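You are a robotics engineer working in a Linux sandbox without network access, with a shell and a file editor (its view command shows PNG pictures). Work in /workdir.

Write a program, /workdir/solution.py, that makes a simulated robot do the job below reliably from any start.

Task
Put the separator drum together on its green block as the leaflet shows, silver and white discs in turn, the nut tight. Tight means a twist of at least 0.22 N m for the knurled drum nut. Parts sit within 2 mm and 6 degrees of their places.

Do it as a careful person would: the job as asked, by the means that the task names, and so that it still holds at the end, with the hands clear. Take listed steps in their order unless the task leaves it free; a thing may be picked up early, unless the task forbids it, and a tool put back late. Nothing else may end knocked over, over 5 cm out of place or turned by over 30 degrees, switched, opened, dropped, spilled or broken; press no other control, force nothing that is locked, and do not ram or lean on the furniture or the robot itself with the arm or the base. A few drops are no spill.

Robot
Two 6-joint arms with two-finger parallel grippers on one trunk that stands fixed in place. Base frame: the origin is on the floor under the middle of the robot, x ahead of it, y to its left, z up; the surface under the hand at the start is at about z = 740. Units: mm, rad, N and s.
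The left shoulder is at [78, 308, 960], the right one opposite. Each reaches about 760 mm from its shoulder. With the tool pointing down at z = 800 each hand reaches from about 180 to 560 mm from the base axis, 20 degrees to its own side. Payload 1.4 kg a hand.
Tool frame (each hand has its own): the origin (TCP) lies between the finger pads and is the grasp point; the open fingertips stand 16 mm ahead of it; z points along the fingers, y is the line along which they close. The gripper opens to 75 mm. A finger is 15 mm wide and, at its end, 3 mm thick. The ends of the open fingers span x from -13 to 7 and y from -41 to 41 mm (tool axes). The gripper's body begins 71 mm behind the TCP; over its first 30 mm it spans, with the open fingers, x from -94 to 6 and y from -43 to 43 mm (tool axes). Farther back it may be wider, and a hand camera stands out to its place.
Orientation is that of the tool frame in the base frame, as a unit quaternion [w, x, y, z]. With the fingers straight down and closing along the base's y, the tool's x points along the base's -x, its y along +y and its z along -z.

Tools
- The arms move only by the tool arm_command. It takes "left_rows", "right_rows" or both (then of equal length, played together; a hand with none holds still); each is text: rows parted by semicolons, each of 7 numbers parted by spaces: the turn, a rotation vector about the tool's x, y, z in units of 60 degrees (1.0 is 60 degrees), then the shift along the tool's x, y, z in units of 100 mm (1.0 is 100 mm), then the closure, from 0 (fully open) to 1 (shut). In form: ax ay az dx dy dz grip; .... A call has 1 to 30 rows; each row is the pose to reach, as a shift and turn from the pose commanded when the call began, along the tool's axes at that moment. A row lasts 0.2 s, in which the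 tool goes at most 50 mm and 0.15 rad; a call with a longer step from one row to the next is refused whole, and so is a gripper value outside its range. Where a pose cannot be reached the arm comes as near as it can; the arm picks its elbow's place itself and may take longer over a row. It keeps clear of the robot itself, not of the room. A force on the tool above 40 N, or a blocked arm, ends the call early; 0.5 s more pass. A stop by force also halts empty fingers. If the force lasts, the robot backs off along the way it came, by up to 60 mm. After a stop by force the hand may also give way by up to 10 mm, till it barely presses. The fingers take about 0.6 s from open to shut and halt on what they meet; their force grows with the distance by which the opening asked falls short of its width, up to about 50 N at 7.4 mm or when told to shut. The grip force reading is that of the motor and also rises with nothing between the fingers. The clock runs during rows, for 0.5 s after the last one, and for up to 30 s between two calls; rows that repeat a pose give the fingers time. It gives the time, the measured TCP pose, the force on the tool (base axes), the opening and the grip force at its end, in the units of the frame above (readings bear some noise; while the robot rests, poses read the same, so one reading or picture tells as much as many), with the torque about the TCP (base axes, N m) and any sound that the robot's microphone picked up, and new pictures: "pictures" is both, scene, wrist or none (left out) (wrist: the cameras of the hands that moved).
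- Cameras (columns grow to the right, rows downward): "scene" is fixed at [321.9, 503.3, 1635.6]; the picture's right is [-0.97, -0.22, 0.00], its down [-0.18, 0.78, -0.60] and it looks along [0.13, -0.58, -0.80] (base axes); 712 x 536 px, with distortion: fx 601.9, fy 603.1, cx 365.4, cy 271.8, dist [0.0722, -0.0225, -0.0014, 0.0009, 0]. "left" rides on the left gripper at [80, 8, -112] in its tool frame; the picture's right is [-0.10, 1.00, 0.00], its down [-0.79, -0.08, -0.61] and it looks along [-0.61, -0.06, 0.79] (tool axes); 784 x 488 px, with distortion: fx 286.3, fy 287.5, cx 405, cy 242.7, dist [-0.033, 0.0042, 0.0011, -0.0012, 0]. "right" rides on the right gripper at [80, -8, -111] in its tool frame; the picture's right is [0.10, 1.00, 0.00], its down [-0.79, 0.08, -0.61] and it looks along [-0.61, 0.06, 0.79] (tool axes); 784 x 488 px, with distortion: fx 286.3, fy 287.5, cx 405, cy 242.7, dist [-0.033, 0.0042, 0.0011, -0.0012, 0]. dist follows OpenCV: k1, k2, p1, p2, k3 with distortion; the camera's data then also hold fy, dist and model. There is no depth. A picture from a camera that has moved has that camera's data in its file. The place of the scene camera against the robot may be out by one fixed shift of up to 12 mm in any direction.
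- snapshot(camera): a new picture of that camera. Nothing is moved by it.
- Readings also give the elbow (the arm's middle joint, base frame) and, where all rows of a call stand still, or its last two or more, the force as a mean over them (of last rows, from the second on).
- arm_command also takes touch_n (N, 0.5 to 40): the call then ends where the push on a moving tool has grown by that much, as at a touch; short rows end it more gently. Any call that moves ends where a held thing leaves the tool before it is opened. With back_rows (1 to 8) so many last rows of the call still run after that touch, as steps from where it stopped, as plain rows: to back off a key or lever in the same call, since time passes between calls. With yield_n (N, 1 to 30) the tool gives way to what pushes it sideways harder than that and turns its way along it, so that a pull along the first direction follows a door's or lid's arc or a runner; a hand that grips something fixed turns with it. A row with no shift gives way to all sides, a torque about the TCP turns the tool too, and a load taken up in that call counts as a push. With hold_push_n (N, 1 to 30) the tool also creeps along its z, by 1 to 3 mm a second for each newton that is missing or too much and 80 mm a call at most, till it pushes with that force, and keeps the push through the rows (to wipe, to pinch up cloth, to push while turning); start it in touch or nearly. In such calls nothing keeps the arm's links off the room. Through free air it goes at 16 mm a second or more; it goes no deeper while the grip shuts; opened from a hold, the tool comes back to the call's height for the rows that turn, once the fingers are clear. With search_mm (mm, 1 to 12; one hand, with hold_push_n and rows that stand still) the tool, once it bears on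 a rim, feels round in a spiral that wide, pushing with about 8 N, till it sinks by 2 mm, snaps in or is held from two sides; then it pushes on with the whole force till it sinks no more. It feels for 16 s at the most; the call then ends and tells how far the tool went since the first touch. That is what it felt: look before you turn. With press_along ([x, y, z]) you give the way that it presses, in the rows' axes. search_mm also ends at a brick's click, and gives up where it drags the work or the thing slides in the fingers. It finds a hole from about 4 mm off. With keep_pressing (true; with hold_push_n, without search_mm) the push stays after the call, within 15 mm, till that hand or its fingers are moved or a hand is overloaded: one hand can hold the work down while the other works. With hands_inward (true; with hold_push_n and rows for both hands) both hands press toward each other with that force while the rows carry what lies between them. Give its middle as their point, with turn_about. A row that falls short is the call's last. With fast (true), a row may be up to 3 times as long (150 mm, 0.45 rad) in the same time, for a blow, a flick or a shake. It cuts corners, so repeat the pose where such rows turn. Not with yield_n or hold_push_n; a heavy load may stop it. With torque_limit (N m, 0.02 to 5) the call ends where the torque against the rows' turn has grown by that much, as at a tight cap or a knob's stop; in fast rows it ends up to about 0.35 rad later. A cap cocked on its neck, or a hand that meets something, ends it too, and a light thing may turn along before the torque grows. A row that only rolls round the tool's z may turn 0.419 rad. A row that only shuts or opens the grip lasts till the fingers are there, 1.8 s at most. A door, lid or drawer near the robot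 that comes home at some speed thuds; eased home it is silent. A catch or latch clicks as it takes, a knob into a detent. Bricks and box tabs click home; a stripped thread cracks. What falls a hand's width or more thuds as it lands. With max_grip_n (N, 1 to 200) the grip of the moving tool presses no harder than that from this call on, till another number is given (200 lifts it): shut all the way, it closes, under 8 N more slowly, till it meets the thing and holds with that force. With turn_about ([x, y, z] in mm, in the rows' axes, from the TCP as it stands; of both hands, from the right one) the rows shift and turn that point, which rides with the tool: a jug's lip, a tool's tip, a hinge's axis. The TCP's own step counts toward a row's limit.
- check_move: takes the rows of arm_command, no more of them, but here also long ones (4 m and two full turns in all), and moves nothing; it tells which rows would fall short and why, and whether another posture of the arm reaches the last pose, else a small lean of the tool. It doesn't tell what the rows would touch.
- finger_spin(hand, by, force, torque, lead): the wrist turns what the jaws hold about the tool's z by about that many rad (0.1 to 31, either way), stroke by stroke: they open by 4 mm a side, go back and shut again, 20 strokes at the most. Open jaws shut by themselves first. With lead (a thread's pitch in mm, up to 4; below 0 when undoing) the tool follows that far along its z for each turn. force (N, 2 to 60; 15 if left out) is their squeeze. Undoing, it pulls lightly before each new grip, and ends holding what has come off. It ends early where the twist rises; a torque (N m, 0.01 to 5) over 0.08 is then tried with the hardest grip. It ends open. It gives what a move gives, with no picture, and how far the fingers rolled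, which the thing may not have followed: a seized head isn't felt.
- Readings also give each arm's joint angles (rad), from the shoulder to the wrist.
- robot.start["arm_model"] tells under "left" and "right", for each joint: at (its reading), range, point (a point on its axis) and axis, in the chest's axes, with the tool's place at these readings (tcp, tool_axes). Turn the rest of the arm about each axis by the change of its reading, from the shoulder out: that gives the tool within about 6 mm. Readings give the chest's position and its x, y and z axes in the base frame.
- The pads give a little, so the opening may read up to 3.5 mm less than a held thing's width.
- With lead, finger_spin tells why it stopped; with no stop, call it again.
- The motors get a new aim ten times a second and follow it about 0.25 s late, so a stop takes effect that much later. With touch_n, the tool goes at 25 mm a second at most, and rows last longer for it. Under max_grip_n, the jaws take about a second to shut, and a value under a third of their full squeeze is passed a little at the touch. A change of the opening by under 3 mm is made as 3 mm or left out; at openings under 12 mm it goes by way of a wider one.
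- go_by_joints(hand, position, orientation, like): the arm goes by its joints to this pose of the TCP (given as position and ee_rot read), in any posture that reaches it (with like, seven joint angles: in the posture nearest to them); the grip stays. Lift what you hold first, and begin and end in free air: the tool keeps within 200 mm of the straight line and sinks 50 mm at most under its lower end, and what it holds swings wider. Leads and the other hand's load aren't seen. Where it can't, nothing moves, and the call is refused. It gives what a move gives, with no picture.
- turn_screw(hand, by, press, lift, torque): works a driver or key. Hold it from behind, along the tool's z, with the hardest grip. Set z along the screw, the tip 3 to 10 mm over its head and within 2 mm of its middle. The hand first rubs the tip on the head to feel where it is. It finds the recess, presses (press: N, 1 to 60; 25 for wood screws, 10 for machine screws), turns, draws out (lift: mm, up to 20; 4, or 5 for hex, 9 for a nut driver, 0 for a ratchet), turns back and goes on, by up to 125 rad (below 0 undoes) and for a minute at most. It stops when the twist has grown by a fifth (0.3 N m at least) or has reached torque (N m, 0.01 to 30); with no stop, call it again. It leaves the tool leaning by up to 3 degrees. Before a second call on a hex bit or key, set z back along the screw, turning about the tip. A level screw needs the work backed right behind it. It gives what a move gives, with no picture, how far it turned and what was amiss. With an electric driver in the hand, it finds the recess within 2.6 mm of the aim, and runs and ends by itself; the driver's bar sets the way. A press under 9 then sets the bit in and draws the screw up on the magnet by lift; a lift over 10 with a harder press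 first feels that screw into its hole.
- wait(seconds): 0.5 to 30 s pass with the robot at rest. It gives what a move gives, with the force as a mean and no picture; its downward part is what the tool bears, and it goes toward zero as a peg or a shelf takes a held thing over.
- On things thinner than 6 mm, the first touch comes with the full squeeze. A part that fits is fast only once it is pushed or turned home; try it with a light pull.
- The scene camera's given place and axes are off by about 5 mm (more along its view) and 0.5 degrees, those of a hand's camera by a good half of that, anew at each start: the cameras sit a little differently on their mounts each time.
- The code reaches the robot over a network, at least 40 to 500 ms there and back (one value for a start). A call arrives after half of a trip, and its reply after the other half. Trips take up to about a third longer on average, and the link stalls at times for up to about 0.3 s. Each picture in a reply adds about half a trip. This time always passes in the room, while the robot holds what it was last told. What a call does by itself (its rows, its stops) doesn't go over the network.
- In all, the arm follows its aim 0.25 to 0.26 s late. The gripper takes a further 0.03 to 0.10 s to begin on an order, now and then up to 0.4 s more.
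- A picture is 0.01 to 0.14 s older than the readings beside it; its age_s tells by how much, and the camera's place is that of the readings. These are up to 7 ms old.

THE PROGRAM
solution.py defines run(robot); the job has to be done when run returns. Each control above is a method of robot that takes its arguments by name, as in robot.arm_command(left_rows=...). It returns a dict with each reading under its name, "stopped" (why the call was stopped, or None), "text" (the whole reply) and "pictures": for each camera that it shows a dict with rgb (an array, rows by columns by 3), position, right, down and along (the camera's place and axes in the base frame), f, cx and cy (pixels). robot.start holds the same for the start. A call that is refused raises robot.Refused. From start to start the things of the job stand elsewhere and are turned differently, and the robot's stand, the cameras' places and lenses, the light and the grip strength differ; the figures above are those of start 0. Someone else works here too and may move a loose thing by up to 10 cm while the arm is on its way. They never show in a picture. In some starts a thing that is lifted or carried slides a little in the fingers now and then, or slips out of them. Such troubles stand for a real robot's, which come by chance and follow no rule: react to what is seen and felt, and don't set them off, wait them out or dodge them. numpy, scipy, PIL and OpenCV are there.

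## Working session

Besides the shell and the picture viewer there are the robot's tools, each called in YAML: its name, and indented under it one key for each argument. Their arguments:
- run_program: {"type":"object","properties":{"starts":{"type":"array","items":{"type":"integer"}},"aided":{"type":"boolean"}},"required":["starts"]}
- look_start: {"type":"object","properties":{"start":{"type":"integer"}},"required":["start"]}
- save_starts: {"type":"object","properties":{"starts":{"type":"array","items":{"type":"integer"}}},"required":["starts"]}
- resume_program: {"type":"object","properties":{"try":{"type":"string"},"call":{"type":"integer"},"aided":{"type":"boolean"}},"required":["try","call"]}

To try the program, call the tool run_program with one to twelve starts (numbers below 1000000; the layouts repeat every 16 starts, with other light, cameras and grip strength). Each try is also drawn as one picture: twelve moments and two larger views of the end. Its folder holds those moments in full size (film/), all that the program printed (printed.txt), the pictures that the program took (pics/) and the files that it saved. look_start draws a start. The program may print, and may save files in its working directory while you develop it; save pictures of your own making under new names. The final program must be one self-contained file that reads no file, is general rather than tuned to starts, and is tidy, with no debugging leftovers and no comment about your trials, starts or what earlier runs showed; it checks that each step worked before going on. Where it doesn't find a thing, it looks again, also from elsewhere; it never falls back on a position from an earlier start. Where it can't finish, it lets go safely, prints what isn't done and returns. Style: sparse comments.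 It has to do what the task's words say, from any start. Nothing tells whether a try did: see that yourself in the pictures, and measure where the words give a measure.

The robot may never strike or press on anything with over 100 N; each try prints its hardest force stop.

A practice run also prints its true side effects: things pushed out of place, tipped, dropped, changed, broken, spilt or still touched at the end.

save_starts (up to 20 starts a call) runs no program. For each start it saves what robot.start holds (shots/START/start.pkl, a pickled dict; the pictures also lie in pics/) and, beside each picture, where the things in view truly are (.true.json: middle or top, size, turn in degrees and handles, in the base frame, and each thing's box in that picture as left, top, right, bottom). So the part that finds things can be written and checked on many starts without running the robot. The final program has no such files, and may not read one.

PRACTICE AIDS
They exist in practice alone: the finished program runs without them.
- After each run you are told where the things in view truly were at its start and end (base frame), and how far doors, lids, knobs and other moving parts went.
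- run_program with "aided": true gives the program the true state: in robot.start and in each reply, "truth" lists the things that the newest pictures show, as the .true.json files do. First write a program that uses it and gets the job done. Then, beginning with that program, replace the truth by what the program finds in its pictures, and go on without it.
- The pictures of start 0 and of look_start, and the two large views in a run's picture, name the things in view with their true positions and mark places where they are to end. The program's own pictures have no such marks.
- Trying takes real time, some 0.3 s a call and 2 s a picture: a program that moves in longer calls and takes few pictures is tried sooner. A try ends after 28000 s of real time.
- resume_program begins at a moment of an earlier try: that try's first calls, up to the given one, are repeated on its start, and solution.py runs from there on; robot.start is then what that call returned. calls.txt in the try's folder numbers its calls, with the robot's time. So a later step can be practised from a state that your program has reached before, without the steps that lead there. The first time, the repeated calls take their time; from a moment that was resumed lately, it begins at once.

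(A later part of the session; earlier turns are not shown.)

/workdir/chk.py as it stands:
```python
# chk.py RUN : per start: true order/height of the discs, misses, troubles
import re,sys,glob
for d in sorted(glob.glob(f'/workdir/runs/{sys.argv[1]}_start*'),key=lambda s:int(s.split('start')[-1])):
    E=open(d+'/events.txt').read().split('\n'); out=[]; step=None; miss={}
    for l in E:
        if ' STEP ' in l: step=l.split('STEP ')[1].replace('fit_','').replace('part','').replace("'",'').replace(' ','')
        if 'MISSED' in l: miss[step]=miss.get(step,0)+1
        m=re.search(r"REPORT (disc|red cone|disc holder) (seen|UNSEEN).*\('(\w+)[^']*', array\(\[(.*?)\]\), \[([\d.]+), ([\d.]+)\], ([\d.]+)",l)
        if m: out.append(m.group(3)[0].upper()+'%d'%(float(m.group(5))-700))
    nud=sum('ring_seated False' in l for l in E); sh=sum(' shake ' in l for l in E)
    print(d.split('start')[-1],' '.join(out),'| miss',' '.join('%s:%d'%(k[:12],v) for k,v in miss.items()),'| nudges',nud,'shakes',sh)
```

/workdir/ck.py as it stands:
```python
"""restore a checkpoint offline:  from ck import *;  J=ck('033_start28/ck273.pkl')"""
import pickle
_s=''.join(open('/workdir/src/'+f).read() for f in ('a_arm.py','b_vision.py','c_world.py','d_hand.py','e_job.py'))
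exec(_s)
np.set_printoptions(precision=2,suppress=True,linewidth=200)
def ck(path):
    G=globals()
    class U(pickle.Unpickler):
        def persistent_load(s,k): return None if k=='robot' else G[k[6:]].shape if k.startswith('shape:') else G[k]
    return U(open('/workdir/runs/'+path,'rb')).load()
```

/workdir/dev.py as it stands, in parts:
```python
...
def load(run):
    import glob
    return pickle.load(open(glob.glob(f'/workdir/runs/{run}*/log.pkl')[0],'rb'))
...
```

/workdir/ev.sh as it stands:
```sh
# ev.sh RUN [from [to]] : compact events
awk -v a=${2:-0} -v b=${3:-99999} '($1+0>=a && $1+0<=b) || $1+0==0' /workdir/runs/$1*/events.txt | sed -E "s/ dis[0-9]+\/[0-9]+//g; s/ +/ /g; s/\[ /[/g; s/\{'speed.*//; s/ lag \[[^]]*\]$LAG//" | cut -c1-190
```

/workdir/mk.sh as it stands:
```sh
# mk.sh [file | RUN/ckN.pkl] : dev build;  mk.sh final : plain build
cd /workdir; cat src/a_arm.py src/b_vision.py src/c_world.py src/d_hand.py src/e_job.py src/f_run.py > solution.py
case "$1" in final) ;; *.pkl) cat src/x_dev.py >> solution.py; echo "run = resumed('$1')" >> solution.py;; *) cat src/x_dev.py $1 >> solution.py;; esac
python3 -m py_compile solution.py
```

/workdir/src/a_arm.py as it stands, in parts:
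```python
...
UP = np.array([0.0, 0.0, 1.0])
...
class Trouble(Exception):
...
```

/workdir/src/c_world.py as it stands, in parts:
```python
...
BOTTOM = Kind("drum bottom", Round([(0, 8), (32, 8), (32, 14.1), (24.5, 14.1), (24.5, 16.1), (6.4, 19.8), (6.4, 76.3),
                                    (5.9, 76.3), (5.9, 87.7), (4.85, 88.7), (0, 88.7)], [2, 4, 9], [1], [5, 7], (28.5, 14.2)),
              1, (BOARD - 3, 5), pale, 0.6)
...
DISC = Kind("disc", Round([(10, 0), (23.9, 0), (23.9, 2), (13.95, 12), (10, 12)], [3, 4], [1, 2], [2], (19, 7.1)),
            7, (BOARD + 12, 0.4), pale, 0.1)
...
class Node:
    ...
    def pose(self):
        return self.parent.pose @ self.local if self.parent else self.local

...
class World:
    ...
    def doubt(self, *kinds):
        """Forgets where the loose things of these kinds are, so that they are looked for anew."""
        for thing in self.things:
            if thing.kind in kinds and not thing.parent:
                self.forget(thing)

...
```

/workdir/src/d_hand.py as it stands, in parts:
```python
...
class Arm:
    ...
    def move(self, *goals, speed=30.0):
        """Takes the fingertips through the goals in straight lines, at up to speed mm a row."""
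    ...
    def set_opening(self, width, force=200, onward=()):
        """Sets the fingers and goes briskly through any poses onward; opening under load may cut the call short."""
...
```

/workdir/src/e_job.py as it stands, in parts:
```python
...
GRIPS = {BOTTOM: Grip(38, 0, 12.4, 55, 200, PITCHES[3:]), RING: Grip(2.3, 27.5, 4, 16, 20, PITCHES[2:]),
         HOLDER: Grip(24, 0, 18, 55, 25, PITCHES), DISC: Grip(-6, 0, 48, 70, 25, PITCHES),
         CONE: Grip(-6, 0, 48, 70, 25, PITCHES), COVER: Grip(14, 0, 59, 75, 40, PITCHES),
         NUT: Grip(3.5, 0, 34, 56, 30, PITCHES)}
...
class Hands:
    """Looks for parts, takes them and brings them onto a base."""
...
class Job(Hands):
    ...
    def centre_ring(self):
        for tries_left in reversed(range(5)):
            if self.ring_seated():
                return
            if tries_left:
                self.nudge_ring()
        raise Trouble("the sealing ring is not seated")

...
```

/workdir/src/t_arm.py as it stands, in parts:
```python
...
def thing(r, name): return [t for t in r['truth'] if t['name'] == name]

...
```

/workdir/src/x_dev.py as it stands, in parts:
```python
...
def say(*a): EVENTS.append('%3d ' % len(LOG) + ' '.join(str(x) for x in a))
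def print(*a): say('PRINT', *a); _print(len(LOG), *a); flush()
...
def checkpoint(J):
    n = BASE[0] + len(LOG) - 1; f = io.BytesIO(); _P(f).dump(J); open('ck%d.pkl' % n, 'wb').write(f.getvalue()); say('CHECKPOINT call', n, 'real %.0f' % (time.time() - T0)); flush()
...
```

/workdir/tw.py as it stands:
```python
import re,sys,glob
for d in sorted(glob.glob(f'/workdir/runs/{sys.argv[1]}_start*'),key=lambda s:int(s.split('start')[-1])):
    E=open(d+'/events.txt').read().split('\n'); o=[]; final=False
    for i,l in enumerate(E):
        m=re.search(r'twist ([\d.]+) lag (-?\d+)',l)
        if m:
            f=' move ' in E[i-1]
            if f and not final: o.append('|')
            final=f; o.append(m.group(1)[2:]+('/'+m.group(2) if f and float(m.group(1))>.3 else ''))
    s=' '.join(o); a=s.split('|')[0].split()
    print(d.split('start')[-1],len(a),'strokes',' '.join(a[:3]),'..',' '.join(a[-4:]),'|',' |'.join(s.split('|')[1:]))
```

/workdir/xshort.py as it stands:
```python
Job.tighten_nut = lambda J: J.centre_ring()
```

```bash
cd /workdir
sh mk.sh xshort.py
```

```text
(no output)
```

run_program:
  starts: [44,45,46,47,48,49,50,51,52,53,54,55]
  aided: true

```text
start 44: the program ran to its end; ended at 797 s after 409 calls; force stops 0; side effects: none; picture: runs/034_start44/film.png
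truly, at the start (base frame, mm): green drum block middle [512.0, -9.0, 752.0], turned -93.0 degrees; drum bottom middle [535.0, -170.0, 794.0], turned 14.0 degrees; rubber sealing ring middle [446.0, -300.0, 761.0], turned 2.0 degrees; disc holder middle [540.0, -296.0, 775.0], turned 2.0 degrees; silver disc middle [367.0, 244.0, 768.0], turned -18.0 degrees; white disc middle [343.0, 168.0, 768.0], turned -18.0 degrees; silver disc middle [462.0, 297.0, 768.0], turned -18.0 degrees; white disc middle [508.0, 198.0, 768.0], turned -18.0 degrees; silver disc middle [483.0, 122.0, 768.0], turned -18.0 degrees; white disc middle [413.0, 145.0, 768.0], turned -18.0 degrees; silver disc middle [392.0, 320.0, 768.0], turned -18.0 degrees; red dividing cone middle [438.0, 221.0, 773.0], turned -18.0 degrees; drum cover middle [420.0, -199.0, 779.0], turned -7.0 degrees; knurled drum nut middle [498.0, -236.0, 756.0], turned 2.0 degrees; white drying board middle [486.0, -238.0, 749.0], turned 2.0 degrees; peg board middle [438.0, 221.0, 760.0], turned -18.0 degrees
truly, at the end (base frame, mm): green drum block middle [512.0, -9.0, 752.0], turned -93.0 degrees; drum bottom middle [512.0, -9.0, 800.0], turned -3.0 degrees; rubber sealing ring middle [511.0, -9.0, 772.0], turned 45.0 degrees; drum cover middle [512.0, -8.0, 803.0], turned 10.0 degrees; knurled drum nut middle [512.0, -9.0, 849.0], turned 27.0 degrees; peg board middle [438.0, 221.0, 760.0], turned -18.0 degrees; white drying board middle [486.0, -238.0, 749.0], turned 2.0 degrees; noodle machine crank middle [574.0, 694.0, 927.0], turned to 0.0 degrees (shut 0.0, open 360.0)
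truly, parts that move: noodle machine crank turns from 0 (shut) to 360 (open) degrees: 0 at the start, 0 to 0 on the way, 0 at the end
86 the disc holder is not where it was; trying again
409 The drum is together and its nut is tight.

start 45: the program ran to its end; ended at 814 s after 372 calls; force stops 0; side effects: none; picture: runs/034_start45/film.png
truly, at the start (base frame, mm): green drum block middle [433.0, -105.0, 752.0], turned -180.0 degrees; drum bottom middle [570.0, -289.0, 794.0], turned -87.0 degrees; rubber sealing ring middle [443.0, -360.0, 761.0], turned 0.0 degrees; disc holder middle [537.0, -360.0, 775.0], turned 0.0 degrees; silver disc middle [372.0, 189.0, 768.0], turned -17.0 degrees; white disc middle [349.0, 112.0, 768.0], turned -17.0 degrees; silver disc middle [465.0, 244.0, 768.0], turned -17.0 degrees; white disc middle [514.0, 147.0, 768.0], turned -17.0 degrees; silver disc middle [491.0, 70.0, 768.0], turned -17.0 degrees; white disc middle [420.0, 91.0, 768.0], turned -17.0 degrees; silver disc middle [394.0, 265.0, 768.0], turned -17.0 degrees; red dividing cone middle [443.0, 168.0, 773.0], turned -17.0 degrees; drum cover middle [559.0, -121.0, 769.0], turned 29.0 degrees; knurled drum nut middle [428.0, -249.0, 756.0], turned -7.0 degrees; white drying board middle [485.0, -300.0, 749.0], turned 0.0 degrees; noodle machine crank middle [574.0, 644.0, 927.0], turned to 0.0 degrees (shut 0.0, open 360.0)
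truly, at the end (base frame, mm): green drum block middle [433.0, -105.0, 752.0], turned -180.0 degrees; drum bottom middle [434.0, -105.0, 800.0], turned -90.0 degrees; rubber sealing ring middle [434.0, -106.0, 772.0], turned 47.0 degrees; drum cover middle [435.0, -105.0, 804.0], turned 15.0 degrees; knurled drum nut middle [434.0, -105.0, 849.0], turned 12.0 degrees; white drying board middle [485.0, -300.0, 749.0], turned 0.0 degrees; peg board middle [443.0, 168.0, 760.0], turned -17.0 degrees; noodle machine crank middle [574.0, 644.0, 927.0], turned to 0.0 degrees (shut 0.0, open 360.0)
truly, parts that move: noodle machine crank turns from 0 (shut) to 360 (open) degrees: 0 at the start, 0 to 0 on the way, 0 at the end
318 the drum cover is not where it was; trying again
372 The drum is together and its nut is tight.

start 46: the program ran to its end; ended at 854 s after 420 calls; force stops 0; side effects: none; picture: runs/034_start46/film.png
truly, at the start (base frame, mm): green drum block middle [473.0, -72.0, 752.0], turned -9.0 degrees; drum bottom middle [596.0, -142.0, 784.0], turned -179.0 degrees; rubber sealing ring middle [493.0, -360.0, 761.0], turned 0.0 degrees; disc holder middle [587.0, -360.0, 775.0], turned 0.0 degrees; silver disc middle [419.0, 148.0, 768.0], turned 17.0 degrees; white disc middle [441.0, 72.0, 768.0], turned 17.0 degrees; silver disc middle [467.0, 246.0, 768.0], turned 17.0 degrees; white disc middle [560.0, 190.0, 768.0], turned 17.0 degrees; silver disc middle [583.0, 114.0, 768.0], turned 17.0 degrees; white disc middle [512.0, 93.0, 768.0], turned 17.0 degrees; silver disc middle [396.0, 225.0, 768.0], turned 17.0 degrees; red dividing cone middle [490.0, 169.0, 773.0], turned 17.0 degrees; drum cover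 middle [416.0, -275.0, 775.0], turned 62.0 degrees; knurled drum nut middle [517.0, -279.0, 756.0], turned -122.0 degrees; white drying board middle [535.0, -300.0, 749.0], turned 0.0 degrees; peg board middle [490.0, 169.0, 760.0], turned 17.0 degrees
truly, at the end (base frame, mm): green drum block middle [473.0, -72.0, 752.0], turned -9.0 degrees; drum bottom middle [473.0, -72.0, 800.0], turned 171.0 degrees; rubber sealing ring middle [474.0, -72.0, 772.0], turned 41.0 degrees; drum cover middle [472.0, -72.0, 803.0], turned 86.0 degrees; knurled drum nut middle [473.0, -72.0, 849.0], turned -98.0 degrees; white drying board middle [535.0, -300.0, 749.0], turned 0.0 degrees; peg board middle [490.0, 169.0, 760.0], turned 16.0 degrees; noodle machine crank middle [624.0, 644.0, 927.0], turned to 0.0 degrees (shut 0.0, open 360.0); noodle tray middle [610.0, 700.0, 852.0], turned 0.0 degrees
truly, parts that move: noodle machine crank turns from 0 (shut) to 360 (open) degrees: 0 at the start, 0 to 0 on the way, 0 at the end
420 The drum is together and its nut is tight.

start 47: the program ran to its end; ended at 824 s after 399 calls; force stops 0; side effects: none; picture: runs/034_start47/film.png
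truly, at the start (base frame, mm): green drum block middle [507.0, -32.0, 752.0], turned 173.0 degrees; drum bottom middle [537.0, -184.0, 794.0], turned 12.0 degrees; rubber sealing ring middle [443.0, -310.0, 761.0], turned 0.0 degrees; disc holder middle [537.0, -310.0, 775.0], turned 0.0 degrees; silver disc middle [420.0, 176.0, 768.0], turned -4.0 degrees; white disc middle [414.0, 96.0, 768.0], turned -4.0 degrees; silver disc middle [500.0, 250.0, 768.0], turned -4.0 degrees; white disc middle [568.0, 164.0, 768.0], turned -4.0 degrees; silver disc middle [562.0, 85.0, 768.0], turned -4.0 degrees; white disc middle [488.0, 90.0, 768.0], turned -4.0 degrees; silver disc middle [426.0, 255.0, 768.0], turned -4.0 degrees; red dividing cone middle [494.0, 170.0, 773.0], turned -4.0 degrees; drum cover middle [388.0, -189.0, 779.0], turned -93.0 degrees; knurled drum nut middle [497.0, -248.0, 756.0], turned 0.0 degrees; white drying board middle [485.0, -250.0, 749.0], turned 0.0 degrees; noodle machine crank middle [574.0, 694.0, 927.0], turned to 0.0 degrees (shut 0.0, open 360.0)
truly, at the end (base frame, mm): green drum block middle [507.0, -32.0, 752.0], turned 173.0 degrees; drum bottom middle [507.0, -33.0, 800.0], turned -7.0 degrees; rubber sealing ring middle [507.0, -33.0, 772.0], turned 42.0 degrees; drum cover middle [506.0, -33.0, 803.0], turned -82.0 degrees; knurled drum nut middle [507.0, -33.0, 849.0], turned 24.0 degrees; white drying board middle [485.0, -250.0, 749.0], turned 0.0 degrees; peg board middle [494.0, 170.0, 760.0], turned -4.0 degrees; noodle machine crank middle [574.0, 694.0, 927.0], turned to 0.0 degrees (shut 0.0, open 360.0)
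truly, parts that move: noodle machine crank turns from 0 (shut) to 360 (open) degrees: 0 at the start, 0 to 0 on the way, 0 at the end
399 The drum is together and its nut is tight.

start 48: the program ran to its end; ended at 965 s after 423 calls; force stops 0; side effects: none; picture: runs/034_start48/film.png
truly, at the start (base frame, mm): green drum block middle [454.0, -79.0, 752.0], turned -158.0 degrees; drum bottom middle [556.0, -270.0, 794.0], turned -19.0 degrees; rubber sealing ring middle [431.0, -356.0, 761.0], turned 1.0 degrees; disc holder middle [525.0, -354.0, 775.0], turned 1.0 degrees; silver disc middle [377.0, 134.0, 768.0], turned 2.0 degrees; white disc middle [380.0, 54.0, 768.0], turned 2.0 degrees; silver disc middle [449.0, 216.0, 768.0], turned 2.0 degrees; white disc middle [525.0, 139.0, 768.0], turned 2.0 degrees; silver disc middle [528.0, 59.0, 768.0], turned 2.0 degrees; white disc middle [454.0, 57.0, 768.0], turned 2.0 degrees; silver disc middle [375.0, 214.0, 768.0], turned 2.0 degrees; red dividing cone middle [451.0, 136.0, 773.0], turned 2.0 degrees; drum cover middle [391.0, -261.0, 779.0], turned -64.0 degrees; knurled drum nut middle [484.0, -293.0, 756.0], turned 1.0 degrees; peg board middle [451.0, 136.0, 760.0], turned 2.0 degrees; white drying board middle [472.0, -295.0, 749.0], turned 1.0 degrees
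truly, at the end (base frame, mm): green drum block middle [454.0, -79.0, 752.0], turned -158.0 degrees; drum bottom middle [454.0, -79.0, 800.0], turned 22.0 degrees; rubber sealing ring middle [454.0, -79.0, 772.0], turned 44.0 degrees; drum cover middle [455.0, -79.0, 804.0], turned -41.0 degrees; knurled drum nut middle [454.0, -79.0, 849.0], turned 29.0 degrees; white drying board middle [472.0, -295.0, 749.0], turned 1.0 degrees; peg board middle [452.0, 137.0, 760.0], turned 2.0 degrees; noodle machine crank middle [574.0, 644.0, 927.0], turned to 0.0 degrees (shut 0.0, open 360.0); noodle tray middle [560.0, 700.0, 852.0], turned 0.0 degrees
truly, parts that move: noodle machine crank turns from 0 (shut) to 360 (open) degrees: 0 at the start, 0 to 0 on the way, 0 at the end
423 The drum is together and its nut is tight.

start 49: the program ran to its end; ended at 956 s after 435 calls; force stops 0; side effects: none; picture: runs/034_start49/film.png
truly, at the start (base frame, mm): green drum block middle [436.0, -62.0, 752.0], turned -2.0 degrees; drum bottom middle [520.0, -205.0, 794.0], turned -49.0 degrees; rubber sealing ring middle [443.0, -360.0, 761.0], turned 0.0 degrees; disc holder middle [537.0, -360.0, 775.0], turned 0.0 degrees; silver disc middle [375.0, 131.0, 768.0], turned 11.0 degrees; white disc middle [390.0, 52.0, 768.0], turned 11.0 degrees; silver disc middle [432.0, 223.0, 768.0], turned 11.0 degrees; white disc middle [520.0, 159.0, 768.0], turned 11.0 degrees; silver disc middle [535.0, 80.0, 768.0], turned 11.0 degrees; white disc middle [462.0, 66.0, 768.0], turned 11.0 degrees; silver disc middle [359.0, 209.0, 768.0], turned 11.0 degrees; red dividing cone middle [447.0, 145.0, 773.0], turned 11.0 degrees; drum cover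 middle [387.0, -265.0, 779.0], turned 118.0 degrees; knurled drum nut middle [513.0, -283.0, 756.0], turned 76.0 degrees; white drying board middle [485.0, -300.0, 749.0], turned 0.0 degrees; noodle machine crank middle [574.0, 644.0, 927.0], turned to 0.0 degrees (shut 0.0, open 360.0)
truly, at the end (base frame, mm): green drum block middle [436.0, -62.0, 752.0], turned -2.0 degrees; drum bottom middle [435.0, -62.0, 800.0], turned -2.0 degrees; rubber sealing ring middle [435.0, -63.0, 772.0], turned 49.0 degrees; drum cover middle [436.0, -63.0, 803.0], turned 145.0 degrees; knurled drum nut middle [435.0, -62.0, 849.0], turned 106.0 degrees; white drying board middle [485.0, -300.0, 749.0], turned 0.0 degrees; peg board middle [447.0, 145.0, 760.0], turned 11.0 degrees; noodle machine crank middle [574.0, 644.0, 927.0], turned to 0.0 degrees (shut 0.0, open 360.0); noodle tray middle [560.0, 700.0, 852.0], turned 0.0 degrees
truly, parts that move: noodle machine crank turns from 0 (shut) to 360 (open) degrees: 0 at the start, 0 to 0 on the way, 0 at the end
115 the disc holder is not where it was; trying again
435 The drum is together and its nut is tight.

start 50: the program ran to its end; ended at 898 s after 443 calls; force stops 0; side effects: none; picture: runs/034_start50/film.png
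truly, at the start (base frame, mm): green drum block middle [445.0, 75.0, 752.0], turned -101.0 degrees; drum bottom middle [535.0, -56.0, 794.0], turned -30.0 degrees; rubber sealing ring middle [443.0, -210.0, 761.0], turned 0.0 degrees; disc holder middle [537.0, -210.0, 775.0], turned 0.0 degrees; silver disc middle [401.0, 306.0, 768.0], turned 18.0 degrees; white disc middle [426.0, 230.0, 768.0], turned 18.0 degrees; silver disc middle [447.0, 405.0, 768.0], turned 18.0 degrees; white disc middle [542.0, 352.0, 768.0], turned 18.0 degrees; silver disc middle [567.0, 276.0, 768.0], turned 18.0 degrees; white disc middle [496.0, 253.0, 768.0], turned 18.0 degrees; silver disc middle [376.0, 382.0, 768.0], turned 18.0 degrees; red dividing cone middle [472.0, 329.0, 773.0], turned 18.0 degrees; drum cover middle [439.0, -88.0, 779.0], turned 0.0 degrees; knurled drum nut middle [497.0, -148.0, 756.0], turned 0.0 degrees; peg board middle [472.0, 329.0, 760.0], turned 18.0 degrees; white drying board middle [485.0, -150.0, 749.0], turned 0.0 degrees
truly, at the end (base frame, mm): green drum block middle [445.0, 75.0, 752.0], turned -101.0 degrees; drum bottom middle [446.0, 74.0, 800.0], turned -12.0 degrees; rubber sealing ring middle [446.0, 75.0, 772.0], turned 42.0 degrees; drum cover middle [446.0, 74.0, 803.0], turned 15.0 degrees; knurled drum nut middle [446.0, 74.0, 849.0], turned 25.0 degrees; peg board middle [472.0, 329.0, 760.0], turned 18.0 degrees; white drying board middle [485.0, -150.0, 749.0], turned 0.0 degrees
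443 The drum is together and its nut is tight.

start 51: the program ran to its end; ended at 837 s after 466 calls; force stops 0; side effects: none; picture: runs/034_start51/film.png
truly, at the start (base frame, mm): green drum block middle [486.0, 83.0, 752.0], turned 11.0 degrees; drum bottom middle [537.0, -84.0, 794.0], turned 12.0 degrees; rubber sealing ring middle [443.0, -210.0, 761.0], turned 0.0 degrees; disc holder middle [537.0, -210.0, 775.0], turned 0.0 degrees; silver disc middle [370.0, 302.0, 768.0], turned -3.0 degrees; white disc middle [366.0, 222.0, 768.0], turned -3.0 degrees; silver disc middle [449.0, 378.0, 768.0], turned -3.0 degrees; white disc middle [518.0, 293.0, 768.0], turned -3.0 degrees; silver disc middle [513.0, 213.0, 768.0], turned -3.0 degrees; white disc middle [439.0, 218.0, 768.0], turned -3.0 degrees; silver disc middle [375.0, 382.0, 768.0], turned -3.0 degrees; red dividing cone middle [444.0, 298.0, 773.0], turned -3.0 degrees; drum cover middle [391.0, -88.0, 779.0], turned 95.0 degrees; knurled drum nut middle [497.0, -148.0, 756.0], turned 0.0 degrees; peg board middle [444.0, 298.0, 760.0], turned -3.0 degrees; white drying board middle [485.0, -150.0, 749.0], turned 0.0 degrees
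truly, at the end (base frame, mm): green drum block middle [486.0, 83.0, 752.0], turned 11.0 degrees; drum bottom middle [486.0, 83.0, 800.0], turned 12.0 degrees; rubber sealing ring middle [486.0, 84.0, 772.0], turned 37.0 degrees; drum cover middle [485.0, 84.0, 804.0], turned 118.0 degrees; knurled drum nut middle [486.0, 83.0, 849.0], turned 23.0 degrees; peg board middle [444.0, 298.0, 760.0], turned -3.0 degrees; white drying board middle [485.0, -150.0, 749.0], turned 0.0 degrees
466 The drum is together and its nut is tight.

start 52: the program ran to its end; ended at 948 s after 453 calls; force stops 0; side effects: none; picture: runs/034_start52/film.png
truly, at the start (base frame, mm): green drum block middle [537.0, -83.0, 752.0], turned 153.0 degrees; drum bottom middle [617.0, -224.0, 794.0], turned 176.0 degrees; rubber sealing ring middle [493.0, -360.0, 761.0], turned 0.0 degrees; disc holder middle [587.0, -360.0, 775.0], turned 0.0 degrees; silver disc middle [417.0, 163.0, 768.0], turned -2.0 degrees; white disc middle [414.0, 83.0, 768.0], turned -2.0 degrees; silver disc middle [493.0, 240.0, 768.0], turned -2.0 degrees; white disc middle [564.0, 158.0, 768.0], turned -2.0 degrees; silver disc middle [562.0, 78.0, 768.0], turned -2.0 degrees; white disc middle [488.0, 80.0, 768.0], turned -2.0 degrees; silver disc middle [420.0, 243.0, 768.0], turned -2.0 degrees; red dividing cone middle [491.0, 160.0, 773.0], turned -2.0 degrees; drum cover middle [461.0, -273.0, 779.0], turned 178.0 degrees; knurled drum nut middle [560.0, -307.0, 756.0], turned -175.0 degrees; peg board middle [491.0, 160.0, 760.0], turned -2.0 degrees; noodle machine crank middle [624.0, 644.0, 927.0], turned to 0.0 degrees (shut 0.0, open 360.0)
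truly, at the end (base frame, mm): green drum block middle [537.0, -83.0, 752.0], turned 153.0 degrees; drum bottom middle [536.0, -83.0, 800.0], turned 153.0 degrees; rubber sealing ring middle [537.0, -82.0, 772.0], turned 36.0 degrees; drum cover middle [536.0, -83.0, 803.0], turned -161.0 degrees; knurled drum nut middle [536.0, -83.0, 849.0], turned -149.0 degrees; white drying board middle [535.0, -300.0, 749.0], turned 0.0 degrees; peg board middle [491.0, 160.0, 760.0], turned -2.0 degrees; noodle machine crank middle [624.0, 644.0, 927.0], turned to 0.0 degrees (shut 0.0, open 360.0); noodle tray middle [610.0, 700.0, 852.0], turned 0.0 degrees
truly, parts that move: noodle machine crank turns from 0 (shut) to 360 (open) degrees: 0 at the start, 0 to 0 on the way, 0 at the end
453 The drum is together and its nut is tight.

start 53: the program ran to its end; ended at 862 s after 475 calls; force stops 0; side effects: none; picture: runs/034_start53/film.png
truly, at the start (base frame, mm): green drum block middle [508.0, -23.0, 752.0], turned -86.0 degrees; drum bottom middle [529.0, -177.0, 794.0], turned 16.0 degrees; rubber sealing ring middle [444.0, -310.0, 761.0], turned 4.0 degrees; disc holder middle [434.0, -242.0, 775.0], turned -177.0 degrees; silver disc middle [406.0, 194.0, 768.0], turned 10.0 degrees; white disc middle [419.0, 116.0, 768.0], turned 10.0 degrees; silver disc middle [465.0, 286.0, 768.0], turned 10.0 degrees; white disc middle [551.0, 220.0, 768.0], turned 10.0 degrees; silver disc middle [565.0, 141.0, 768.0], turned 10.0 degrees; white disc middle [492.0, 128.0, 768.0], turned 10.0 degrees; silver disc middle [392.0, 273.0, 768.0], turned 10.0 degrees; red dividing cone middle [479.0, 207.0, 773.0], turned 10.0 degrees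; drum cover middle [445.0, -403.0, 769.0], turned -3.0 degrees; knurled drum nut middle [538.0, -267.0, 756.0], turned -149.0 degrees; peg board middle [479.0, 207.0, 760.0], turned 10.0 degrees; noodle machine crank middle [574.0, 694.0, 927.0], turned to 0.0 degrees (shut 0.0, open 360.0)
truly, at the end (base frame, mm): green drum block middle [508.0, -23.0, 752.0], turned -86.0 degrees; drum bottom middle [507.0, -22.0, 800.0], turned 4.0 degrees; rubber sealing ring middle [507.0, -23.0, 772.0], turned 42.0 degrees; drum cover middle [507.0, -22.0, 804.0], turned 42.0 degrees; knurled drum nut middle [507.0, -22.0, 849.0], turned -123.0 degrees; white drying board middle [482.0, -247.0, 749.0], turned 4.0 degrees; peg board middle [479.0, 207.0, 760.0], turned 10.0 degrees; noodle machine crank middle [574.0, 694.0, 927.0], turned to 0.0 degrees (shut 0.0, open 360.0)
truly, parts that move: noodle machine crank turns from 0 (shut) to 360 (open) degrees: 0 at the start, 0 to 0 on the way, 0 at the end
475 The drum is together and its nut is tight.

start 54: the program ran to its end; ended at 893 s after 447 calls; force stops 0; side effects: none; picture: runs/034_start54/film.png
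truly, at the start (base frame, mm): green drum block middle [497.0, -37.0, 752.0], turned -83.0 degrees; drum bottom middle [632.0, 15.0, 784.0], turned 92.0 degrees; rubber sealing ring middle [493.0, -310.0, 761.0], turned 0.0 degrees; disc holder middle [587.0, -310.0, 775.0], turned 0.0 degrees; silver disc middle [446.0, 222.0, 768.0], turned -4.0 degrees; white disc middle [441.0, 142.0, 768.0], turned -4.0 degrees; silver disc middle [525.0, 297.0, 768.0], turned -4.0 degrees; white disc middle [594.0, 212.0, 768.0], turned -4.0 degrees; silver disc middle [588.0, 132.0, 768.0], turned -4.0 degrees; white disc middle [514.0, 137.0, 768.0], turned -4.0 degrees; silver disc middle [451.0, 302.0, 768.0], turned -4.0 degrees; red dividing cone middle [520.0, 217.0, 773.0], turned -4.0 degrees; drum cover middle [489.0, -188.0, 779.0], turned 0.0 degrees; knurled drum nut middle [547.0, -248.0, 756.0], turned 0.0 degrees; white drying board middle [535.0, -250.0, 749.0], turned 0.0 degrees; peg board middle [520.0, 217.0, 760.0], turned -4.0 degrees
truly, at the end (base frame, mm): green drum block middle [497.0, -37.0, 752.0], turned -83.0 degrees; drum bottom middle [497.0, -38.0, 800.0], turned 97.0 degrees; rubber sealing ring middle [497.0, -38.0, 772.0], turned 38.0 degrees; drum cover middle [498.0, -37.0, 804.0], turned 17.0 degrees; knurled drum nut middle [497.0, -38.0, 849.0], turned 24.0 degrees; white drying board middle [535.0, -250.0, 749.0], turned 0.0 degrees; peg board middle [520.0, 217.0, 760.0], turned -4.0 degrees
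447 The drum is together and its nut is tight.

start 55: the program ran to its end; ended at 988 s after 417 calls; force stops 0; side effects: none; picture: runs/034_start55/film.png
truly, at the start (base frame, mm): green drum block middle [456.0, -82.0, 752.0], turned -92.0 degrees; drum bottom middle [537.0, -234.0, 794.0], turned 12.0 degrees; rubber sealing ring middle [443.0, -360.0, 761.0], turned 0.0 degrees; disc holder middle [537.0, -360.0, 775.0], turned 0.0 degrees; silver disc middle [385.0, 157.0, 768.0], turned 7.0 degrees; white disc middle [395.0, 78.0, 768.0], turned 7.0 degrees; silver disc middle [448.0, 246.0, 768.0], turned 7.0 degrees; white disc middle [531.0, 177.0, 768.0], turned 7.0 degrees; silver disc middle [542.0, 97.0, 768.0], turned 7.0 degrees; white disc middle [468.0, 88.0, 768.0], turned 7.0 degrees; silver disc middle [374.0, 237.0, 768.0], turned 7.0 degrees; red dividing cone middle [458.0, 167.0, 773.0], turned 7.0 degrees; drum cover middle [439.0, -238.0, 779.0], turned 0.0 degrees; knurled drum nut middle [497.0, -298.0, 756.0], turned 0.0 degrees; white drying board middle [485.0, -300.0, 749.0], turned 0.0 degrees; noodle machine crank middle [574.0, 644.0, 927.0], turned to 0.0 degrees (shut 0.0, open 360.0)
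truly, at the end (base frame, mm): green drum block middle [456.0, -82.0, 752.0], turned -92.0 degrees; drum bottom middle [457.0, -83.0, 800.0], turned -2.0 degrees; rubber sealing ring middle [456.0, -83.0, 772.0], turned 49.0 degrees; drum cover middle [457.0, -82.0, 803.0], turned 20.0 degrees; knurled drum nut middle [457.0, -83.0, 849.0], turned 28.0 degrees; white drying board middle [485.0, -300.0, 749.0], turned 0.0 degrees; peg board middle [458.0, 167.0, 760.0], turned 7.0 degrees
truly, parts that move: noodle machine crank turns from 0 (shut) to 360 (open) degrees: 0 at the start, 0 to 0 on the way, 0 at the end
417 The drum is together and its nut is tight.
```

```bash
cd /workdir
python3 chk.py 034; for d in runs/034_start*; do echo "${d#*start}: $(grep -E 'ASTRAY|!!' $d/events.txt | sed -E 's/ +/ /g; s/\[ /[/g; s/ASTRAY //' | tr '\n' ';' | cut -c1-330)"; done
```

```text
44 D73 S76 W80 S84 W88 S92 W96 S100 R103 | miss [redcone]:1 | nudges 1 shakes 3
45 D73 S76 W80 S84 W88 S92 W96 S100 R103 | miss [disc,5]:1 | nudges 0 shakes 1
46 D73 S76 W80 S84 W88 S92 W96 S100 R103 | miss  | nudges 0 shakes 3
47 D73 S76 W80 S84 S84 S92 W96 W96 R103 | miss  | nudges 0 shakes 3
48 D73 S76 W80 S84 W88 S92 W96 S100 R104 | miss [disc,5]:1 | nudges 0 shakes 3
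49 D73 S76 W80 S84 W88 S92 W96 S100 R103 | miss  | nudges 1 shakes 3
50 D73 S76 W80 S84 W88 S92 W96 S100 R103 | miss [disc,5]:1 | nudges 1 shakes 4
51 D73 S76 W80 S84 W88 S92 W96 S100 R103 | miss [disc,4]:1 | nudges 1 shakes 6
52 D73 S76 W80 S84 W88 S92 W96 S100 R104 | miss  | nudges 2 shakes 0
53 D73 S76 W80 S84 W88 S92 W96 W96 R103 | miss bottom[]:3 | nudges 0 shakes 7
54 D73 S76 S76 S84 S84 S92 S92 S100 R104 | miss  | nudges 3 shakes 1
55 D73 S76 W80 S84 W88 S92 W96 S100 R103 | miss [disc,2]:1 [disc,5]:1 | nudges 0 shakes 6
44:  50 sealing ring [2.8 0.2 -1.6 -3.3 -0. 1.6];266 disc [1. 0. 3.2 -0.9 1.7 0.5];
45:  52 sealing ring [2.9 0.1 -1.1 -1.6 -0. 0.8];
46:  17 drum bottom [2.2 -0.4 -2.3 0. -0. 0. ];352 drum cover [-2.7 0.3 4.4 -0.5 -6.3 -0. ];
47: 
48: 
49:  99 sealing ring [-2.8 -1.9 0.3 1.4 -3.5 -0. ];
50:  93 sealing ring [-2.2 -0.3 1.6 2. -2.5 0. ];253 disc [1.6 0.1 2.3 -2. 2.6 0.9];
51: 
52: 116 sealing ring [-2. -2.5 0.3 2.5 -2.8 -0. ];
53: 134 sealing ring [2.7 0.1 -0.6 -0.4 0. 0.2];
54:  17 drum bottom [3. 1.4 -3.1 -0. 0. 0. ]; 63 sealing ring [3. -0. 0. -0.4 0.2 0.2];
55:  19 drum bottom [1.1 0. 2.7 0. -0.6 0.2]; 55 sealing ring [2.8 0.4 -1.2 -2.1 0. 1.1];
```

```bash
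cd /workdir && grep -E "REPORT disc |PLAN disc " runs/034_start54/events.txt | sed -E "s/ +/ /g; s/array//g" | cut -c1-170; cat > chk2.py <<'EOF'
# chk2.py RUN : the last true place of every part seen on the drum
import pickle,glob,sys,numpy as np
for d in sorted(glob.glob(f'/workdir/runs/{sys.argv[1]}_start*'),key=lambda s:int(s.split('start')[-1])):
    L,S=pickle.load(open(d+'/log.pkl','rb')); seen={}; blk=None
    for l in L:
        T=l[2].get('truth') or []
        blk=next((t for t in T if 'block' in t['name']),blk)
        for t in T:
            if blk and ('disc' in t['name'] or 'cone' in t['name']) and np.hypot(*(np.array(t['centre'])-blk['centre'])[:2])<3 and t['foot_top_z'][0]<806 and l[2]['left_opening']>60 and l[2]['right_opening']>60:
                seen[int(round(t['foot_top_z'][0]))]=t['name'][0].upper()
    print(d.split('start')[-1],' '.join(v+str(k-700) for k,v in sorted(seen.items())))
EOF
python3 chk2.py 034
```

```text
125 PLAN disc holder [ 600.6 -316.1 750. ] right swing 0 pitch 20 [] disc holder
154 == REPORT disc holder seen local [ 0.1 -0.1 17.7] tilt 0.3 ('disc holder', ([0., 0.]), [773.0, 823.0], 0, 38.0)
154 PLAN disc [471. 301.5 762.4] left swing 0 pitch 30 [2.2 2.4 2.1 1.5 1.2 2.3 1.8 1.9] silver disc
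182 == REPORT disc seen local [ 0.1 0.5 20.2] tilt 0.3 ('silver disc', ([-1., 0.]), [776.0, 788.0], 0, -37.0)
182 PLAN disc [458.6 140. 762.6] left swing 0 pitch 30 [-2.7 -2.3 -2.3 -2.3 -3.1 -2. -2. -1.7] white disc
206 == REPORT disc seen local [ 0.1 0. 24.2] tilt 0.2 ('silver disc', ([0., 0.]), [776.0, 788.0], 0, -36.0)
206 PLAN disc [464.7 219.7 762.6] left swing 0 pitch 30 [ 1.1 -0.2 1.5 1.3 1.4 1.7 1.9 2. ] silver disc
233 == REPORT disc seen local [ 0.1 0. 28.9] tilt 0.3 ('silver disc', ([ 0., -1.]), [784.0, 796.0], 0, -30.0)
233 PLAN disc [532.7 134. 762.4] left swing 15 pitch 30 [-2.3 -2.2 -1.9 -1.7 -2.1 -1.3 -1.6 -1.4] white disc
266 == REPORT disc seen local [ 0. -0. 33.] tilt 0.1 ('silver disc', ([ 1., -1.]), [784.0, 796.0], 0, -29.0)
266 PLAN disc [545. 293.3 762.2] left swing 0 pitch 30 [1.3 0.9 1.8 2.1 2.2 1.9 2.2 2.1] silver disc
291 == REPORT disc seen local [-0. 0.5 36.9] tilt 0.4 ('silver disc', ([ 0., -1.]), [792.0, 804.0], 0, -40.0)
291 PLAN disc [612.5 208. 762.5] left swing 0 pitch 30 [-1.3 -1.4] white disc
323 == REPORT disc seen local [ 0.7 0.6 40.2] tilt 0.6 ('silver disc', ([0., 0.]), [792.0, 804.0], 0, -40.0)
323 PLAN disc [605.7 128.7 762.2] left swing 0 pitch 30 [2.1 1.9 2.2 0.8] silver disc
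346 == REPORT disc seen local [ 0.7 0.2 44. ] tilt 0.4 ('silver disc', ([0., 0.]), [800.0, 812.0], 0, -23.0)
44 D73 S76 W80 S84 W88 S91 S92 W95 W96 S99 S100 R103
45 D73 S76 W80 S84 W88 S91 S92 W95 W96 S99 S100 R103
46 D73 S76 W80 S84 W88 S91 S92 W95 W96 S99 S100 R103
47 D73 S76 W80 S84 W88 S91 S92 W95 W96 S99 S100 R103
48 D73 S76 W80 S84 W88 S91 S92 W95 W96 S99 S100 R103 R104
49 D73 S76 W80 S84 W88 S91 S92 W95 W96 S99 S100 R103 R104
50 D73 S76 W80 S84 W88 S91 W95 S99 R103
51 D73 S76 W80 S84 W88 S92 W96 S100 R104
52 D73 S76 W80 S84 W88 S91 S92 W95 W96 S99 S100 R103 R104
53 D73 S76 W80 S84 W88 S91 S92 W95 W96 S99 R103
54 D73 S76 W80 S84 W88 S91 S92 W95 W96 S99 S100 R103 R104
55 D73 S76 W80 S84 W88 S91 S92 W95 W96 S99 S100 R103 R104
```

```bash
cd /workdir && cat > t29.py <<'EOF'
import pickle,sys,numpy as np
for run,a,b in (('033_start28',19,28),('033_start43',11,20)):
    L,S=pickle.load(open(f'runs/{run}/log.pkl','rb'))
    for i in range(a,b):
        n,kw,r=L[i]; t=[t for t in r.get('truth') or [] if t['name']=='drum bottom']
        print(i+1,n,kw.get('right_rows','').count(';')+1,'t',r['t'],r['right_position'],'open',r['right_opening'],r['right_grasp_force'],r['right_force'],t and (t[0]['centre'],t[0]['tilt']),r['stopped'] and 'STOP')
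    print([l for l in L[[i for i in range(len(L)) if L[i][2]['stopped']][0]][2]['text'].split('\n') if not l.startswith(('left','right_','chest'))])
EOF
python3 t29.py; sh ev.sh 033_start28 12 24
```

```text
20 arm_command 9 t 42.7 [489.3, -176.8, 827.4] open 11.9 51.1 [-0.6, 0.4, -6.1] ([497.0, -173.0, 823.0], 0) None
21 arm_command 1 t 43.6 [489.4, -176.7, 827.6] open 11.9 51.0 [-0.7, 0.7, -6.2] ([498.0, -173.0, 824.0], 0) None
22 arm_command 28 t 46.3 [493.8, -175.1, 908.0] open 0.0 39.7 [-0.1, -0.8, 0.1] ([500.0, -173.0, 794.0], 0) STOP
23 go_by_joints 1 t 47.2 [493.8, -175.1, 907.9] open 0.0 39.3 [0.5, 0.7, 0.6] ([500.0, -173.0, 794.0], 0) None
24 arm_command 3 t 48.8 [493.8, -175.1, 907.9] open 54.7 0.1 [0.4, 0.1, 0.3] ([500.0, -173.0, 794.0], 0) None
25 arm_command 4 t 50.2 [493.7, -174.7, 908.0] open 54.7 0.2 [4.0, 1.4, 0.6] ([500.0, -173.0, 794.0], 0) None
26 arm_command 3 t 51.6 [493.7, -174.9, 907.9] open 74.8 0.1 [3.1, 0.1, 1.2] ([500.0, -173.0, 794.0], 0) None
27 arm_command 10 t 54.3 [429.7, -192.9, 891.5] open 74.8 0.1 [8.2, 1.5, 0.0] ([500.0, -173.0, 794.0], 0) None
28 arm_command 1 t 55.1 [429.6, -192.8, 891.5] open 74.8 0.1 [8.4, 1.3, 0.1] ([500.0, -173.0, 794.0], 0) None
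['t: 46.3', "right joints allow a turn about the tool's z of: [2.094, -2.094]", 'stopped in row 6 (right hand): the held thing left the tool; the commanded pose is now the measured one']
12 arm_command 9 t 29.1 [536.5, -258.1, 832.6] open 12.0 52.3 [0.4, 0.5, -6.3] ([544.0, -256.0, 823.0], 0) None
13 arm_command 1 t 30.1 [536.3, -258.1, 832.7] open 12.0 51.8 [0.6, -0.1, -6.9] ([544.0, -256.0, 823.0], 0) None
14 arm_command 27 t 33.1 [539.6, -258.0, 913.5] open 0.0 40.0 [-0.6, -0.6, -0.1] ([547.0, -256.0, 794.0], 0) STOP
15 go_by_joints 1 t 34.1 [539.6, -258.1, 913.5] open 0.0 40.2 [0.4, 0.7, -0.4] ([547.0, -256.0, 794.0], 0) None
16 arm_command 3 t 35.8 [539.6, -258.2, 913.5] open 55.2 0.1 [0.7, -1.3, 0.3] ([547.0, -256.0, 794.0], 0) None
17 arm_command 4 t 37.4 [539.7, -258.5, 913.6] open 55.2 0.1 [-3.9, -0.3, -2.7] ([547.0, -256.0, 794.0], 0) None
18 arm_command 3 t 39.0 [539.7, -258.3, 913.8] open 75.2 0.1 [0.2, -0.2, -0.1] ([547.0, -256.0, 794.0], 0) None
19 arm_command 10 t 41.8 [469.9, -262.7, 893.7] open 75.2 0.2 [8.1, -0.8, -0.4] ([547.0, -256.0, 794.0], 0) None
20 arm_command 1 t 42.7 [469.8, -262.6, 893.7] open 75.2 0.0 [7.8, -1.7, -1.3] ([547.0, -256.0, 794.0], 0) None
['t: 33.1', "right joints allow a turn about the tool's z of: [2.094, -2.094]", 'stopped in row 6 (right hand): the held thing left the tool; the commanded pose is now the measured one']
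 12 move r t28 [460.4 -189.2 893.8] d [0. 0. 0.] err [-2.3 -1.7 -2.2 -0.2 0.4 0. ]
 13 grip r [55] 55.1 0.1 shift [-1.4 -0.6 0.1]
 14 move r t32 [487.1 -174.3 866.8] d [30.4 17.1 -24.8] err [-1.9 -0.1 -3.1 -0.1 0.2 -0.1]
 15 look r jump [-0.3 0.1 0.6] blo59/0 hol79/0 nut69/0 cov76/0 bot60/0
 16 move r t36 [487.2 -174.1 814. ] d [2.3 0.2 -50.2] err [-0.8 -0.7 0.6 -0.1 0.1 0.3]
 17 look r jump [-0.3 0.2 -0.8] blo57/1 hol81/0 rin72/0 nut70/0 cov71/0 bot56/0
 18 move r t39 [487.6 -173.9 801.4] d [1.5 0.8 -12.4] err [-0.9 -0.6 -0.6 -0. 0.4 -0.1]
 18 dip True -0.6 -> -0.6 [0. 0. 0.]
 19 grip r [0 200] 11.9 50.7 shift [-0.5 0. -1.3]
 20 move r t43 [486.1 -174.5 829.5] d [0. 0. 30.] err [0.2 -0. -1.4 0.1 -0.2 0. ]
 21 look r jump [-0.2 -0.3 0.6] blo55/0 hol81/0 nut71/0 cov70/0 bot63/0
 21 held drum bottom seen63 local [16.4 0.3 47.3] at [495.3 -171.6 779.5] tilt 0.5 open 11.9 true tilt 0 err [-0.7 -2.2 -0.1]
 22 !! arm_command stopped in row 6 (right hand): the held thing left the tool; the commanded pose is now the measured one ['stopped in row 6 (right hand): the held thing left the tool; the 
 23 PRINT stopped in row 6 (right hand): the held thing left the tool; the commanded pose is now the measured one; trying again
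 24 grip r [55] 54.7 0.1 shift [0. 0. 0.]
 24 PRINT the drum bottom is not in the fingers; trying again
 24 CHECKPOINT call 23 real 69
```

```bash
cd /workdir && cat > xdrop.py <<'EOF'
Job.tighten_nut = lambda J: J.centre_ring()
_dropped, _take = {}, Hands.take
def take(J, arm, thing, heading, pitch):
    _take(J, arm, thing, heading, pitch)
    key = (thing.kind.name, len(J.done) if thing.kind is DISC else 0)
    if key in _dropped or thing.kind is BOTTOM or (thing.kind is DISC and len(J.done) not in (3, 8)): return
    _dropped[key] = 1
    rng = np.random.default_rng(int(abs(thing.pose.p[0]) * 1000)); up = rng.uniform(5, 30)
    arm.move(arm.pose + np.r_[rng.normal(0, 1.5, 2), up]); say('HARNESS drop', thing.name, 'from %.0f' % (30 + up))
    with suppress(Trouble): arm.set_opening(GRIPS[thing.kind].width + 7)
    arm.move(arm.pose + UP * 40); arm.set_opening(0)
    checkpoint(J)
    raise Trouble('HARNESS: the %s left the tool' % thing.name)
Hands.take = take
EOF
sh mk.sh xdrop.py
```

```text
(no output)
```

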